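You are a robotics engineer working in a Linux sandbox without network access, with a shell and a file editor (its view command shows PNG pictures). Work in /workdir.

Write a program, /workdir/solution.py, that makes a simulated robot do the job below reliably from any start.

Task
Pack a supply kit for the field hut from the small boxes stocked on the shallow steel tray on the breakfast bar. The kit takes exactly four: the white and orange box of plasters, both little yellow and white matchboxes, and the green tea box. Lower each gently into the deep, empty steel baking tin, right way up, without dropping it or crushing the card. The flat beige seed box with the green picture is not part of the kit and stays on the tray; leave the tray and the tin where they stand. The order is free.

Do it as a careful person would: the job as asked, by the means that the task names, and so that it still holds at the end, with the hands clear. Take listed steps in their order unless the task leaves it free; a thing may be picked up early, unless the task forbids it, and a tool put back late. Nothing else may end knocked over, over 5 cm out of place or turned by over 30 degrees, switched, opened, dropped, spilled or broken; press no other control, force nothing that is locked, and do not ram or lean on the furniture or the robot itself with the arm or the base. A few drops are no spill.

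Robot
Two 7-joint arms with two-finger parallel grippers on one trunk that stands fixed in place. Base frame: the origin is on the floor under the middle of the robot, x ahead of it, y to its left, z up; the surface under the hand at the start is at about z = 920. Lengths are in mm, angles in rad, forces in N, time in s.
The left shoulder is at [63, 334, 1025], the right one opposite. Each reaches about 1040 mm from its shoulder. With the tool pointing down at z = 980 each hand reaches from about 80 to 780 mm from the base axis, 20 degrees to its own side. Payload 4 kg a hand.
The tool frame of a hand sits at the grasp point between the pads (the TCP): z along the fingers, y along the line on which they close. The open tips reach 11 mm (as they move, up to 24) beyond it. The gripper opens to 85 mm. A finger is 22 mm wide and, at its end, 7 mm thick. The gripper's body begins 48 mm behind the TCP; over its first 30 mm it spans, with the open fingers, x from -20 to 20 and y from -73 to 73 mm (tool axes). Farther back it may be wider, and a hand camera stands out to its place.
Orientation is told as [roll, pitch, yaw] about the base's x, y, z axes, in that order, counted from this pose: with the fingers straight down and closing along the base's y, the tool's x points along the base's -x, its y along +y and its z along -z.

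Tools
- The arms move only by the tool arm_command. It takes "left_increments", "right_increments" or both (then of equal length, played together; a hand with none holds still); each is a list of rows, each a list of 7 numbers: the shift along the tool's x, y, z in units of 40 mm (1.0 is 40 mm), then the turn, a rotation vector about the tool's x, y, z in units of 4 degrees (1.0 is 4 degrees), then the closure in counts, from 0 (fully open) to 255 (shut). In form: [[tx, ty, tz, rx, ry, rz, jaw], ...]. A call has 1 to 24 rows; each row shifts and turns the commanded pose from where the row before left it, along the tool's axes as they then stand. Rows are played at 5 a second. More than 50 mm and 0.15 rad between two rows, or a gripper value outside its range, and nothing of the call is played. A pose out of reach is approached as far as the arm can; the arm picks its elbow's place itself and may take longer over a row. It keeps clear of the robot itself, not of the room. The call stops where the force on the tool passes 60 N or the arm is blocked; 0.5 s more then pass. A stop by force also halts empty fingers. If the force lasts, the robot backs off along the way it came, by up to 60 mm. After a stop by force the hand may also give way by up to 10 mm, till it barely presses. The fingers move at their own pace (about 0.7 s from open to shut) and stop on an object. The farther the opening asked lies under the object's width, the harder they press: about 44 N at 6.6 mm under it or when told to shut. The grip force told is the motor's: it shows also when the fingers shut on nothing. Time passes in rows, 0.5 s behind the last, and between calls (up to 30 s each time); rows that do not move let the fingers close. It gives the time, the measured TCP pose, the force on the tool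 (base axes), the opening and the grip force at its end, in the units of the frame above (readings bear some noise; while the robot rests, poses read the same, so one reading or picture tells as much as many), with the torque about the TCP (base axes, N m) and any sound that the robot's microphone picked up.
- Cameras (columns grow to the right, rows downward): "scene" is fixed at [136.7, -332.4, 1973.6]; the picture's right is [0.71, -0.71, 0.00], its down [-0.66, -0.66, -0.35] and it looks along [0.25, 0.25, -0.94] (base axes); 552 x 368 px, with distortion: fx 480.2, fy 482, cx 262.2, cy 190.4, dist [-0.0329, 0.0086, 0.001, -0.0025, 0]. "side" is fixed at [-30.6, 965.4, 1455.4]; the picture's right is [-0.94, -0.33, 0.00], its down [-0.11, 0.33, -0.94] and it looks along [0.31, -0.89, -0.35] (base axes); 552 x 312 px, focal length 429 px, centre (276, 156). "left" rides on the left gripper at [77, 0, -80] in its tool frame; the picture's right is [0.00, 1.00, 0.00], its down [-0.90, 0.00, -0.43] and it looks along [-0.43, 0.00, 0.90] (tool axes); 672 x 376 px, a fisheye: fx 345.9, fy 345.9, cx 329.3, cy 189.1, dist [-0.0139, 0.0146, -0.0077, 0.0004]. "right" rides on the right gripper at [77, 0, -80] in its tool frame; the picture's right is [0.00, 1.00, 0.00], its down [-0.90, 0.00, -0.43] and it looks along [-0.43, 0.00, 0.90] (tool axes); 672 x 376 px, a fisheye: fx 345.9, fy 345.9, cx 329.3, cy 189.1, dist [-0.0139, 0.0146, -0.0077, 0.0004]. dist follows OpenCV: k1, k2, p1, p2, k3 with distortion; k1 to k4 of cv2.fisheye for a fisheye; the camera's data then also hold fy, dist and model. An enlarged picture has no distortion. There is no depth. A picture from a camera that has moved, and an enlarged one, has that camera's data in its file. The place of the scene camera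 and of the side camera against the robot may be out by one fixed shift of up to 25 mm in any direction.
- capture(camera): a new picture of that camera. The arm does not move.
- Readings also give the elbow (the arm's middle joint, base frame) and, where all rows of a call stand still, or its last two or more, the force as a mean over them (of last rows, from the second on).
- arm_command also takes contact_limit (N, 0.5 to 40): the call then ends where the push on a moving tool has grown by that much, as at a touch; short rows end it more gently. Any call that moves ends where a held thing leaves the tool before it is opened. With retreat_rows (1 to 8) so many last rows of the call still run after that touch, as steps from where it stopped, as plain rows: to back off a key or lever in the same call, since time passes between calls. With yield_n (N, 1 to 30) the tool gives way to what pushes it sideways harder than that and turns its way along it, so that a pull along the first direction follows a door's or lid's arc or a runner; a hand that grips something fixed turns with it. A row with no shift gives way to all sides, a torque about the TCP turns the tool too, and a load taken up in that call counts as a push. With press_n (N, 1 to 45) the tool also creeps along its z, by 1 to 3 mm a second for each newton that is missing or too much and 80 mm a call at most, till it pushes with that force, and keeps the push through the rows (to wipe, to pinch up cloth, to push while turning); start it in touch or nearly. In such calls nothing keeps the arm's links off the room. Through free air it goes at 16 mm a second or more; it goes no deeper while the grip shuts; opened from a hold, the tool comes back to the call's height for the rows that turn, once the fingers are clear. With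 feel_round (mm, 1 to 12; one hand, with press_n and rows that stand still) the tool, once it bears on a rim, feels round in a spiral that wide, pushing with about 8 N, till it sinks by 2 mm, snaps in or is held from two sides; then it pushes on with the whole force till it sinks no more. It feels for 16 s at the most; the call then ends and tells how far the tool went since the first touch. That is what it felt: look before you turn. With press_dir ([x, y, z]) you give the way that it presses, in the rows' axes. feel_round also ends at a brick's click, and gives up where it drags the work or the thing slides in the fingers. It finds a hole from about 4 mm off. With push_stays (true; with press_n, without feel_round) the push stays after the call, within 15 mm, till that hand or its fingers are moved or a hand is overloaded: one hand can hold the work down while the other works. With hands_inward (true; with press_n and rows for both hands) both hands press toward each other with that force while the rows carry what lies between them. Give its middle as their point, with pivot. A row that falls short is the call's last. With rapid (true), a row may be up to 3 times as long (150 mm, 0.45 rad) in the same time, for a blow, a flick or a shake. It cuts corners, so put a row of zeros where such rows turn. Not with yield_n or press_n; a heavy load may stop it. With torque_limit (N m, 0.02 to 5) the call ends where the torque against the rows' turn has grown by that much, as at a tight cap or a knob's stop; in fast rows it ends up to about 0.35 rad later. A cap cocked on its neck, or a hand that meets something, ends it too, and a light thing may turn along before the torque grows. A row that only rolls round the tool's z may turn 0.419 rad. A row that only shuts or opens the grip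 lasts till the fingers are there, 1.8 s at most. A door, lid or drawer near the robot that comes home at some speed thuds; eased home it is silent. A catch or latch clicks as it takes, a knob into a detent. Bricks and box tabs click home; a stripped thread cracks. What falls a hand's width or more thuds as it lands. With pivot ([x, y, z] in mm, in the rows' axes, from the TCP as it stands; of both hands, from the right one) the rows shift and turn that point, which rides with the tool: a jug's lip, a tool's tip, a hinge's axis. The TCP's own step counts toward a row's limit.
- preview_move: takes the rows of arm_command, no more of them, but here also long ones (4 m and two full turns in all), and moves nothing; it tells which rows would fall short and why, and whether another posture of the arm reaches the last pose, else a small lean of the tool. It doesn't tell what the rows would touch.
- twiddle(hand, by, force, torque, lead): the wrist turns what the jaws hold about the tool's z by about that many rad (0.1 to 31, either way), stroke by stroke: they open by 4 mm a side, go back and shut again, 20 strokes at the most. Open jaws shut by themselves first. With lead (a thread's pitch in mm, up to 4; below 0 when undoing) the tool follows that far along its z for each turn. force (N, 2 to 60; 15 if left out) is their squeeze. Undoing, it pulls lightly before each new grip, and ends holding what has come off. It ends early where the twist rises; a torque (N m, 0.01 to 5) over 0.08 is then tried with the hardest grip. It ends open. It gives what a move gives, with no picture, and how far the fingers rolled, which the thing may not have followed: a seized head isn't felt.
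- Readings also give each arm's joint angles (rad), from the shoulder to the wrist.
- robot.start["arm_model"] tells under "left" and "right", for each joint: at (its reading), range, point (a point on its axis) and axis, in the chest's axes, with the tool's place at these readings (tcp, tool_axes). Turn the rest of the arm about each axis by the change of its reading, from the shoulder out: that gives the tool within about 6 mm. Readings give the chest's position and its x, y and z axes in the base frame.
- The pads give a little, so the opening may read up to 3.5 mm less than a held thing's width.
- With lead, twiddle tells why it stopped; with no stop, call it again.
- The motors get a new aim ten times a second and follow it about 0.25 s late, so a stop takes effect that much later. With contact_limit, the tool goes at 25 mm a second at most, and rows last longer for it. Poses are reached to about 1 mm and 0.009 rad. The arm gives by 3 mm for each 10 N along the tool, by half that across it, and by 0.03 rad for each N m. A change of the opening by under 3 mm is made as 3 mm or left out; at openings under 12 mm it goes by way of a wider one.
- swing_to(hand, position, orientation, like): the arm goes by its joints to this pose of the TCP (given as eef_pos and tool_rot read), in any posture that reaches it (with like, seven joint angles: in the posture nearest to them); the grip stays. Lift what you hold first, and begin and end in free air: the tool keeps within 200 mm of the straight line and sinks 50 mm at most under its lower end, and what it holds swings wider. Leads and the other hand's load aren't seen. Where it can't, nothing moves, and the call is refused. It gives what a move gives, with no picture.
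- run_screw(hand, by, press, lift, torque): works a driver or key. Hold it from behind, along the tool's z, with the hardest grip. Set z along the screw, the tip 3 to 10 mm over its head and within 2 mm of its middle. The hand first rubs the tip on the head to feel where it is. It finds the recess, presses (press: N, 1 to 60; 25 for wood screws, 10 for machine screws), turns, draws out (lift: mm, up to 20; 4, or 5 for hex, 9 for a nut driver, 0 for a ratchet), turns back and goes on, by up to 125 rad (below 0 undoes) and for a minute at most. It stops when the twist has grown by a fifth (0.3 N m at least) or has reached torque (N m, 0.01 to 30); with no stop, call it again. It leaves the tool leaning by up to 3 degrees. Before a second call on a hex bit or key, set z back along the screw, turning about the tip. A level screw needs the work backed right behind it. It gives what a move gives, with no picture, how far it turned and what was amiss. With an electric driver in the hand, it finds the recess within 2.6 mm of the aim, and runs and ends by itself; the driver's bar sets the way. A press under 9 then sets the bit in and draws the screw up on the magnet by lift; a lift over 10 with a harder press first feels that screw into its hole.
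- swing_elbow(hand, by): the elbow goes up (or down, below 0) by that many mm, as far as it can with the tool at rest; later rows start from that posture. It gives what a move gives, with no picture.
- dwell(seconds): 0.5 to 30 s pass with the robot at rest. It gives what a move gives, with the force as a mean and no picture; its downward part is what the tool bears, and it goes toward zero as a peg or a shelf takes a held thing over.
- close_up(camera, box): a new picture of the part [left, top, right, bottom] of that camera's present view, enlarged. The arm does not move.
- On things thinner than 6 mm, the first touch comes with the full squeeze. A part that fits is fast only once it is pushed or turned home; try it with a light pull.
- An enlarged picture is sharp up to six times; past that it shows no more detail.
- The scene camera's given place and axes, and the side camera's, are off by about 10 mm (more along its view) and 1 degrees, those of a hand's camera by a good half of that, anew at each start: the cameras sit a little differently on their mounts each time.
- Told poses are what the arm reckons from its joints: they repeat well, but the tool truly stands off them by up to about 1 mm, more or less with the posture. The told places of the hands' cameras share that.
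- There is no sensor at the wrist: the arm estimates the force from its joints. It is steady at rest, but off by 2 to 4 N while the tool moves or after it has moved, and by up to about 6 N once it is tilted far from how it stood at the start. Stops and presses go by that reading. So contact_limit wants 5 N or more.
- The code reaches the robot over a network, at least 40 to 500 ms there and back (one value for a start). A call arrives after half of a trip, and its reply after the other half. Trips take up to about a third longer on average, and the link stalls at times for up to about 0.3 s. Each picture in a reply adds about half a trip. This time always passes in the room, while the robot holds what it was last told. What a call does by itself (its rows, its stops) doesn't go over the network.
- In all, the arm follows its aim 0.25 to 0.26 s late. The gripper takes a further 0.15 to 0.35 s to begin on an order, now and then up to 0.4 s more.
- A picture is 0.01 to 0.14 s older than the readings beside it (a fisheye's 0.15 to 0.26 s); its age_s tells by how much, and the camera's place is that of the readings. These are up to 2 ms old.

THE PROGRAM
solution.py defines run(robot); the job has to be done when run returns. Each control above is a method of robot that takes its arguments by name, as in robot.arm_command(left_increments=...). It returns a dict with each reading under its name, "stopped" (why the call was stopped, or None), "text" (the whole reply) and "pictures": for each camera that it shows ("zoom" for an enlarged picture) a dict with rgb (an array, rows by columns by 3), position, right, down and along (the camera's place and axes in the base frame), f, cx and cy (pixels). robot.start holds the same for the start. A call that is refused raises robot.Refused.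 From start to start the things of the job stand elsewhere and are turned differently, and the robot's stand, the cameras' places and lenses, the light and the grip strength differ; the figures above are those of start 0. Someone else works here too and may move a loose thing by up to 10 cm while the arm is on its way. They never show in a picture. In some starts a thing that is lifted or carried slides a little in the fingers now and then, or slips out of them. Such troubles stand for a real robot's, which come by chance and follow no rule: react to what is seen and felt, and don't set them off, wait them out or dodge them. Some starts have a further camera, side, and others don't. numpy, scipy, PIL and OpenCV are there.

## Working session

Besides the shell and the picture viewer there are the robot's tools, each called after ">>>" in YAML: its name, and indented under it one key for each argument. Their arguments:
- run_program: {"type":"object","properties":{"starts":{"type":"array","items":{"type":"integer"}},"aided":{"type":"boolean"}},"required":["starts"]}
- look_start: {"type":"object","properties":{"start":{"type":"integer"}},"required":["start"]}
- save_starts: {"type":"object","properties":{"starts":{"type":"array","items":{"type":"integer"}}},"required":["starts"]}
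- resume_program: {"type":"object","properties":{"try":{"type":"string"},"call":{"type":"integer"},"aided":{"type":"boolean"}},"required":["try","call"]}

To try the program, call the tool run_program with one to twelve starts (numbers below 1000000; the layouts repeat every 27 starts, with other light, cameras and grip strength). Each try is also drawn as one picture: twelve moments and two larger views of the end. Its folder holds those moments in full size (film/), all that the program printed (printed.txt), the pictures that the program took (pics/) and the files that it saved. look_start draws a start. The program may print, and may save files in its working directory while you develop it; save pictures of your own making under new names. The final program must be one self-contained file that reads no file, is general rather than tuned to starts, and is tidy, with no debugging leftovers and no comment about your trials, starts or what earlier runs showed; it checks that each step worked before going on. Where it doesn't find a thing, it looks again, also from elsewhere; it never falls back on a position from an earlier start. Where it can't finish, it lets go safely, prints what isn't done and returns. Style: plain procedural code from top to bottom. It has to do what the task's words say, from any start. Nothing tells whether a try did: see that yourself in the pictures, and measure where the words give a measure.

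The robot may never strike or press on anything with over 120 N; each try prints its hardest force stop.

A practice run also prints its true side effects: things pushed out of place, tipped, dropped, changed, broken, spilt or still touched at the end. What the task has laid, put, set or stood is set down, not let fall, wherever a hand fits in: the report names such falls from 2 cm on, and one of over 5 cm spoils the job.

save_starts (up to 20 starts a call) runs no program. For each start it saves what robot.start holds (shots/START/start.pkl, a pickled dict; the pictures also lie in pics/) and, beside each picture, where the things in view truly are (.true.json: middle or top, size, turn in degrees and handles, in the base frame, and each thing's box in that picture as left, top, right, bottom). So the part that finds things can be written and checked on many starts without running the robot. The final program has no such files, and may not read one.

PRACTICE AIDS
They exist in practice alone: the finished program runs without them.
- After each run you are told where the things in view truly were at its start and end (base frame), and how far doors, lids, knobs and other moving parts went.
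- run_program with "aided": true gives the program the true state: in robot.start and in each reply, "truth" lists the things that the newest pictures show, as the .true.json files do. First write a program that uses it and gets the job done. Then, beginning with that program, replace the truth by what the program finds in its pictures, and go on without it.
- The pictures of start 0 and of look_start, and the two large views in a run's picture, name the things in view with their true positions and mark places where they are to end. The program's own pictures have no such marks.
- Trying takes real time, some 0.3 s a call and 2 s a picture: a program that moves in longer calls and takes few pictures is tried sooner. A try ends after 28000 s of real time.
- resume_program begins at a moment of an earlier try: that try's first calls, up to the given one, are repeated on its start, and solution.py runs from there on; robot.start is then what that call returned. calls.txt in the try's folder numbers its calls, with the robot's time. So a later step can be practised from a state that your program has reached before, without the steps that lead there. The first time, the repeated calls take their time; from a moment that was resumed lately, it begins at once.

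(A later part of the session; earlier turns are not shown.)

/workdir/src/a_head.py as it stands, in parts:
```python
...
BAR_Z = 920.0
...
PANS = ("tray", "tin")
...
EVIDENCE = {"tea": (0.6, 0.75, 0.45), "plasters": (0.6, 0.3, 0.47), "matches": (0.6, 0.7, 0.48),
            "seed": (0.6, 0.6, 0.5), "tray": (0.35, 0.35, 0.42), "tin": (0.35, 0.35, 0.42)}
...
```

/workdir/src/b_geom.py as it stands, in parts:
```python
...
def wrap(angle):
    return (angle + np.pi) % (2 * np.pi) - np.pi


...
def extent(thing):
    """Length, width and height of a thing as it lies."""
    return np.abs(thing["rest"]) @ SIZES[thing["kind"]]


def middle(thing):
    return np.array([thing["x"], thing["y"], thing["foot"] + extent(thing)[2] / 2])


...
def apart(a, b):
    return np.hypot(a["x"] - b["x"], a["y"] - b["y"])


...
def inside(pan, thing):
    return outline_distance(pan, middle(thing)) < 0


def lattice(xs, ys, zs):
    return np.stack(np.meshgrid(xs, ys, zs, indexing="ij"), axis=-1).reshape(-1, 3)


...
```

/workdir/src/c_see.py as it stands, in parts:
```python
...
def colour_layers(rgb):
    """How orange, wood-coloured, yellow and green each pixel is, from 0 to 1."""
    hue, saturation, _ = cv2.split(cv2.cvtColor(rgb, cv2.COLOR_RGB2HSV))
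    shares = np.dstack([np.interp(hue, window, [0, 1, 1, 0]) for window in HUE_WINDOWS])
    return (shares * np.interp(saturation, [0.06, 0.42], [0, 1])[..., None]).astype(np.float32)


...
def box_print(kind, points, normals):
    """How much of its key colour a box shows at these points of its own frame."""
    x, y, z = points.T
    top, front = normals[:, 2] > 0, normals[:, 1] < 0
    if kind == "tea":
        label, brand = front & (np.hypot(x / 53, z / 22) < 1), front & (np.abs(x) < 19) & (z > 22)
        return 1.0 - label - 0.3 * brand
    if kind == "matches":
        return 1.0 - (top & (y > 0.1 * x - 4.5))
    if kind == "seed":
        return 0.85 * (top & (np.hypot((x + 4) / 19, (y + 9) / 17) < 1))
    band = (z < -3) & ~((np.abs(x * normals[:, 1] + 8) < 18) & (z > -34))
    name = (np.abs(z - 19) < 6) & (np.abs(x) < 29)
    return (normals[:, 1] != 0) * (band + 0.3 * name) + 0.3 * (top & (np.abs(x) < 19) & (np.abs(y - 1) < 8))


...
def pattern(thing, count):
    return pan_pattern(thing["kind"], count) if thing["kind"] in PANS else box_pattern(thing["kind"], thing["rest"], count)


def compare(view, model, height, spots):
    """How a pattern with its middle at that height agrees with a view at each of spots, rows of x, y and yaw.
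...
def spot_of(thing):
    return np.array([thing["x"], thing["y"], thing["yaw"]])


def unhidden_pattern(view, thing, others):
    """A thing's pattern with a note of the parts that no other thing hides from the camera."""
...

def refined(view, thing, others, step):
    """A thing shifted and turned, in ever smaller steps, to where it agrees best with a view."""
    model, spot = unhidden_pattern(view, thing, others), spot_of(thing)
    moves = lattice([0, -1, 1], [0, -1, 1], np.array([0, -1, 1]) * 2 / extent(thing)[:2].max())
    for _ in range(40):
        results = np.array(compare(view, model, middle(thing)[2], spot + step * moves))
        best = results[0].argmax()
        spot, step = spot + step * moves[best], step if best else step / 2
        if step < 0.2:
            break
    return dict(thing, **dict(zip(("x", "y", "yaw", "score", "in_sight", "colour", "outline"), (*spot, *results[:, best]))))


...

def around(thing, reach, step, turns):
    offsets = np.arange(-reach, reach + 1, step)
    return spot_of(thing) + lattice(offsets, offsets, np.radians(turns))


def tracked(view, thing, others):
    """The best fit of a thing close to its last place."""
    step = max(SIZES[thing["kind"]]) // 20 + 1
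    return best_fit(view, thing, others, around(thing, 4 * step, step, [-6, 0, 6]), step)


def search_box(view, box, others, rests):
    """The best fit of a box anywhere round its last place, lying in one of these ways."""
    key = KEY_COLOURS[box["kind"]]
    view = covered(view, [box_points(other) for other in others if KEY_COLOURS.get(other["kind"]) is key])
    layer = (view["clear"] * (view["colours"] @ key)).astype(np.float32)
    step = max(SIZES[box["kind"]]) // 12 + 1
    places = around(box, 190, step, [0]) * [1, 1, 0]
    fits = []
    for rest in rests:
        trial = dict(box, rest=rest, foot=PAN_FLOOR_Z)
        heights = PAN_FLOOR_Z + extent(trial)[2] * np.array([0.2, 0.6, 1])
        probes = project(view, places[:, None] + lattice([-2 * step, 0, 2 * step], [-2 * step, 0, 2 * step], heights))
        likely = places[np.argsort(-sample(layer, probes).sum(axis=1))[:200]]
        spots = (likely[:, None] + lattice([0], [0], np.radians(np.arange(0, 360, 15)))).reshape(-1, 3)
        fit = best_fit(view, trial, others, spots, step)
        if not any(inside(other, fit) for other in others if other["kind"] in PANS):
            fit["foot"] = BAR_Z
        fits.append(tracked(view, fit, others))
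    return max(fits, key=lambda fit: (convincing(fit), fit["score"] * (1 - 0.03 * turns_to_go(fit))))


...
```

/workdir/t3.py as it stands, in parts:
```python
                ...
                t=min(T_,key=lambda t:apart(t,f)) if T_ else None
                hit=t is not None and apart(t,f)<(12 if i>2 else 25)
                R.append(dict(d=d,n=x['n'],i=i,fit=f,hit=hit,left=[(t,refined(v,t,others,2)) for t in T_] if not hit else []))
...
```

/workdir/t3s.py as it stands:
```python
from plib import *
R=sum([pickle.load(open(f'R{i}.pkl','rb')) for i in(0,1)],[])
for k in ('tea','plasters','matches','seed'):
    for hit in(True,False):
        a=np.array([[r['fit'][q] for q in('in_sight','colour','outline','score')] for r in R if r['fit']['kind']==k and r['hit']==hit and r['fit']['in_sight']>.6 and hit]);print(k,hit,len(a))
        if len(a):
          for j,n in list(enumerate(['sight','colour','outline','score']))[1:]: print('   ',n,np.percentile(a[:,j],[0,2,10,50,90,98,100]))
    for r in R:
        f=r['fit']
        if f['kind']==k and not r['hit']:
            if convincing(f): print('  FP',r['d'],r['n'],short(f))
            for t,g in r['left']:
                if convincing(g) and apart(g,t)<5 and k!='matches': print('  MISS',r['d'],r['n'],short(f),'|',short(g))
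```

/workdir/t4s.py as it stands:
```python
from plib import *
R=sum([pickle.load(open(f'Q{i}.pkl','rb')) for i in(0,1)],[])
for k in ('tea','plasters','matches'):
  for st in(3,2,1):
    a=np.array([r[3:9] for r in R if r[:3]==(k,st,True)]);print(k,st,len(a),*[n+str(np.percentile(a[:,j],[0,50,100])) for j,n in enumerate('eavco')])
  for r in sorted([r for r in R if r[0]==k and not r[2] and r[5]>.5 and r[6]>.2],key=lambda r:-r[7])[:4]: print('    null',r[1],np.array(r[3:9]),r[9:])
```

View /workdir/v/a.png

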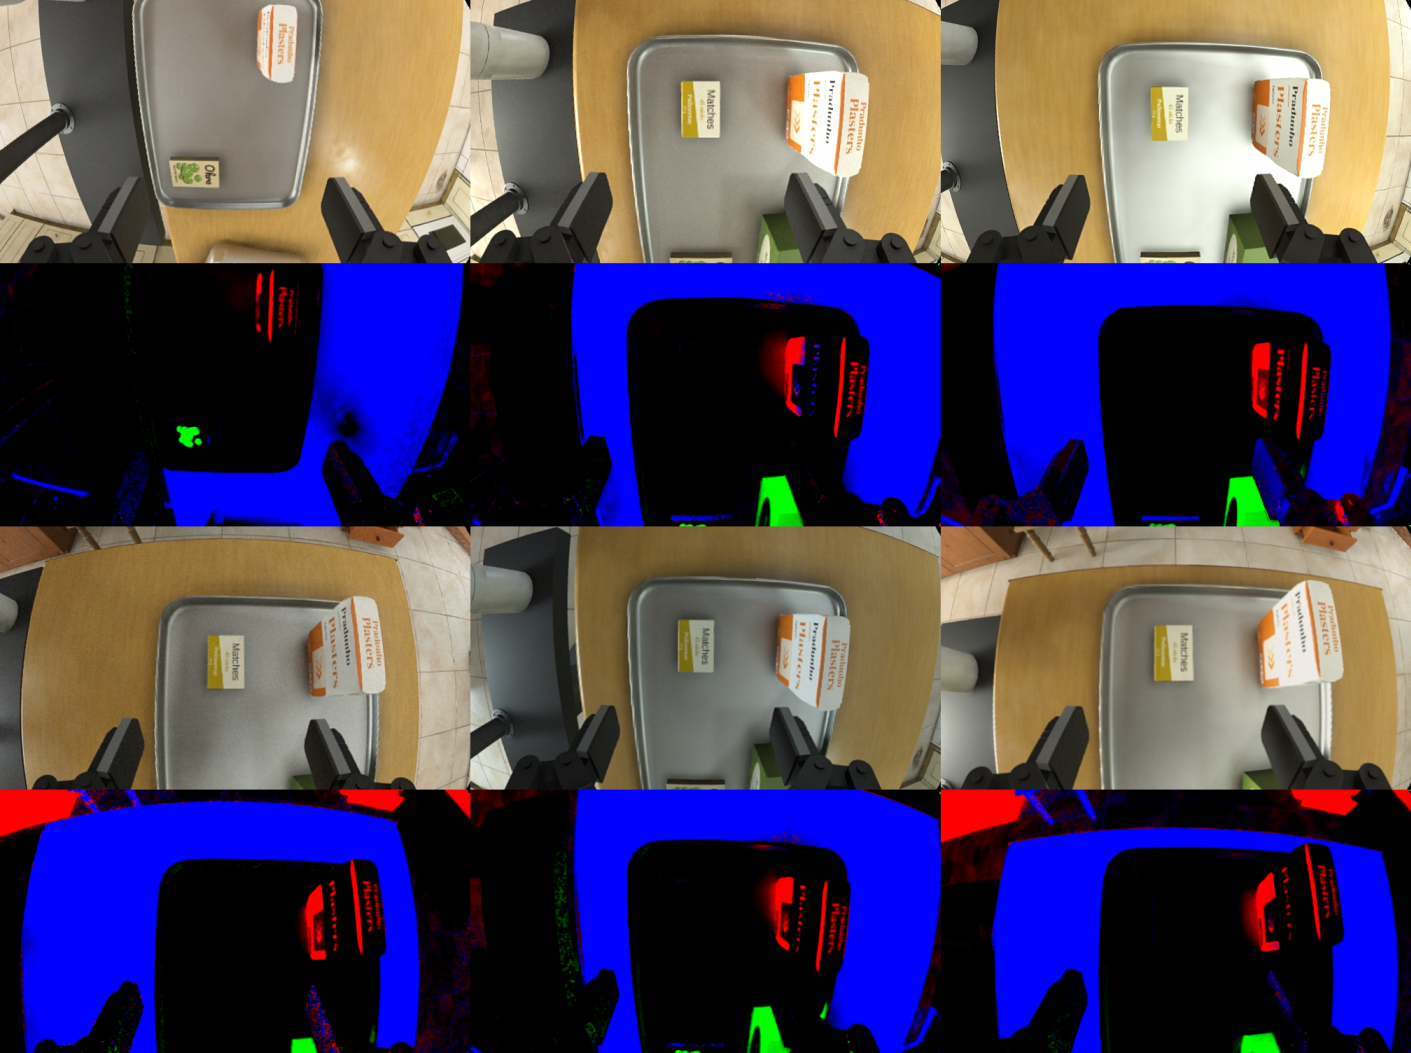

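```bash
cd /workdir && python3 - <<'E'
s=open('src/c_see.py').read()
a=s.index('def refined(');b=s.index('def around(')
s=s[:a]+'''def neighbours(thing, spots, step):
    """Each of spots, followed by its shifts and turns that move a thing's ends by step."""
    moves = lattice([0, -1, 1], [0, -1, 1], np.array([0, -1, 1]) * 2 / extent(thing)[:2].max())
    return (np.reshape(spots, (-1, 1, 3)) + step * moves).reshape(-1, 3)


def refined(view, thing, others, step):
    """A thing shifted and turned, in ever smaller steps, to where it agrees best with a view."""
    model, spot = unhidden_pattern(view, thing, others), spot_of(thing)
    for _ in range(40):
        spots = neighbours(thing, spot, step)
        results = np.array(compare(view, model, middle(thing)[2], spots))
        best = results[0].argmax()
        spot, step = spots[best], step if best else step / 2
        if step < 0.2:
            break
    return dict(thing, **dict(zip(("x", "y", "yaw", "score", "in_sight", "colour", "outline"), (*spot, *results[:, best]))))


def convincing(fit):
    least_sight, least_colour, least_outline = EVIDENCE[fit["kind"]]
    return fit["in_sight"] > least_sight and fit["colour"] > least_colour and fit["outline"] > least_outline


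def best_fit(view, thing, others, spots, step):
    """The best fit of a thing that starts from one of spots, which lie step apart."""
    model = pattern(thing, 150)
    for count in (min(len(spots) // 12, 120), min(len(spots) // 24, 30), 3):
        scores, in_sight, colour, _ = np.hstack([compare(view, model, middle(thing)[2], part)
                                                 for part in np.array_split(spots, len(spots) // 500 + 1)])
        scores -= 1e5 * (in_sight < 0.35) + 1e4 * (colour < 0.25)
        best = []
        for _ in range(count):
            best.append(spots[scores.argmax()])
            scores[(np.hypot(*(spots - best[-1])[:, :2].T) < 0.8 * step + 2)
                   & (np.abs(wrap(spots[:, 2] - best[-1][2])) < 0.2)] = -np.inf
        step /= 2
        spots = neighbours(thing, best, step)
    fits = [refined(view, dict(thing, x=x, y=y, yaw=yaw), others, 2) for x, y, yaw in best]
    return max(fits, key=lambda fit: (convincing(fit), fit["score"]))


'''+s[b:]
s=s.replace("""    band = (z < -3) & ~((np.abs(x * normals[:, 1] + 8) < 18) & (z > -34))
""","""    band = (z > 48.5) | (z < -3) & ~((np.abs(x * normals[:, 1] + 8) < 18) & (z > -34))
""")
s=s.replace("""    shares = np.dstack([np.interp(hue""","""    hue = hue - np.interp(rgb[..., 0], [0.92, 0.98], [0, 6])  # Overexposed reds drift toward yellow.
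    shares = np.dstack([np.interp(hue""")
s=s.replace("""        if not any(inside(other, fit) for other in others if other["kind"] in PANS):
            fit["foot"] = BAR_Z
        fits.append(tracked(view, fit, others))
""","""        if not any(inside(other, fit) for other in others if other["kind"] in PANS):
            fit = tracked(view, dict(fit, foot=BAR_Z), others)
        fits.append(fit)
""")
open('src/c_see.py','w').write(s)
s=open('t3s.py').read().replace("if convincing(f):","if convincing(f) and k!='tea':");open('t3s.py','w').write(s)
s=open('t3.py').read().replace("(12 if i>2 else 25)","(6 if i>2 else 25)");open('t3.py','w').write(s)
E
export OMP_NUM_THREADS=1; (python3 t3.py 0 & python3 t3.py 1; wait); python3 t3s.py; (python3 t4.py 0 & python3 t4.py 1; wait); python3 t4s.py
```

```text
0.43615698183284085
0.43159664445389995
tea True 41
    colour [0.76 0.77 0.81 0.9  0.97 0.97 0.98]
    outline [0.45 0.48 0.52 0.7  0.81 0.85 0.87]
    score [1473.47 1521.14 2115.58 2653.33 3767.84 4096.35 4193.87]
tea False 0
  MISS runs/005_start0 29 tea 422.2,1.8,23.4 s1460 v0.67 c0.87 o0.18 | tea 436.5,-0.5,-89.5 s2087 v0.81 c0.91 o0.64
  MISS runs/007_start27 49 tea 437.2,-23.8,9.7 s1486 v0.57 c0.89 o0.15 | tea 436.0,-0.5,-90.0 s1595 v0.75 c0.89 o0.56
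  MISS runs/007_start41 52 tea 564.5,28.2,91.0 s1955 v0.72 c0.95 o0.38 | tea 564.2,50.0,-89.5 s2127 v0.82 c0.90 o0.68
plasters True 43
    colour [0.47 0.51 0.6  0.72 0.89 0.95 0.97]
    outline [0.25 0.44 0.5  0.6  0.68 0.71 0.74]
    score [ 55.86  59.01  99.25 265.11 565.28 586.11 627.79]
plasters False 0
  MISS runs/007_start27 64 plas 425.0,202.0,-176.1 s-32 v1.00 c0.63 o0.24 | plas 436.2,179.2,-90.0 s342 v1.00 c0.66 o0.71
  MISS runs/007_start44 7 plas 617.2,161.2,-90.8 s153 v1.00 c0.79 o0.42 | plas 641.8,179.0,-90.8 s102 v0.80 c0.60 o0.59
  MISS runs/007_start44 82 plas 508.5,-219.0,-43.4 s26 v1.00 c0.86 o0.26 | plas 518.8,-202.2,-15.0 s219 v1.00 c0.70 o0.63
  MISS runs/007_start49 70 plas 709.8,274.0,90.0 s81 v0.94 c0.83 o0.43 | plas 707.0,280.8,-90.4 s145 v0.87 c0.68 o0.59
  MISS runs/007_start38 48 plas 921.8,123.2,47.0 s-423 v1.00 c0.00 o0.11 | plas 759.0,181.5,-89.6 s382 v0.86 c0.59 o0.65
matches True 102
    colour [0.73 0.83 0.87 0.93 0.97 0.98 0.98]
    outline [0.54 0.59 0.63 0.73 0.8  0.81 0.83]
    score [428.74 477.71 536.11 679.36 834.14 940.21 978.29]
matches False 0
seed True 59
    colour [0.27 0.28 0.51 0.89 0.96 0.99 1.01]
    outline [0.59 0.6  0.64 0.75 0.81 0.83 0.83]
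    score [109.5  202.6  351.21 787.38 941.31 968.89 998.95]
seed False 0
  FP runs/005_start0 67 seed 318.5,-20.5,91.5 s315 v0.72 c0.99 o0.54
tea 3 16 e[0.05 0.63 2.89] a[0.04 0.18 0.5 ] v[0.98 1.   1.  ] c[0.79 0.9  0.96] o[0.67 0.76 0.82]
tea 2 16 e[0.   0.47 3.76] a[0.   0.07 0.53] v[0.77 1.   1.  ] c[0.83 0.9  0.99] o[0.65 0.73 0.82]
tea 1 16 e[ 0.12  1.   21.12] a[0.02 0.07 0.52] v[0.66 0.72 0.82] c[0.84 0.93 0.97] o[0.31 0.65 0.81]
    null 2 [  24.41    0.      0.69    0.86    0.62 1733.25] ('runs/007_start49', 50)
    null 2 [   5.72    0.      0.96    0.92    0.6  2894.51] ('runs/007_start34', 53)
    null 2 [  37.92    0.      0.72    0.95    0.58 2400.01] ('runs/007_start52', 60)
    null 2 [  24.24    0.      0.94    0.81    0.5  1396.34] ('runs/007_start44', 46)
plasters 3 10 e[0.36 1.   1.64] a[0.09 0.16 0.6 ] v[1. 1. 1.] c[0.48 0.64 0.77] o[0.58 0.71 0.77]
plasters 2 10 e[0.14 0.72 3.62] a[0.03 0.33 1.06] v[0.67 1.   1.  ] c[0.47 0.71 0.93] o[0.51 0.65 0.71]
plasters 1 10 e[ 0.51  2.33 11.23] a[0.05 0.26 0.99] v[0.66 0.89 1.  ] c[0.56 0.75 0.91] o[0.47 0.56 0.71]
    null 3 [  5.36   0.     1.     0.46   0.61 158.78] ('runs/006_start9', 9)
    null 2 [ 14.85   0.     1.     0.31   0.59 106.84] ('runs/006_start20', 11)
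    null 2 [  8.12   0.     0.67   0.59   0.57 163.34] ('runs/006_start12', 12)
    null 3 [  8.91   0.     1.     0.5    0.56 139.09] ('runs/007_start52', 75)
matches 3 29 e[0.02 0.38 1.54] a[0.01 0.16 0.55] v[1. 1. 1.] c[0.92 0.96 1.  ] o[0.71 0.81 0.85]
matches 2 29 e[0.02 0.24 1.56] a[0.   0.15 0.53] v[1. 1. 1.] c[0.89 0.94 0.98] o[0.65 0.78 0.84]
matches 1 29 e[0.06 0.33 1.36] a[0.   0.17 0.86] v[1. 1. 1.] c[0.86 0.94 0.98] o[0.58 0.71 0.81]
    null 2 [ 33.68   0.     1.     0.48   0.53 -24.13] ('runs/006_start9', 47)
    null 3 [  33.75    0.      1.      0.36    0.53 -220.77] ('runs/007_start30', 10)
    null 2 [ 33.82   0.     1.     0.48   0.52 -25.88] ('runs/006_start9', 47)
    null 2 [36.01  0.    0.71  0.32  0.49 19.56] ('runs/007_start31', 28)
```

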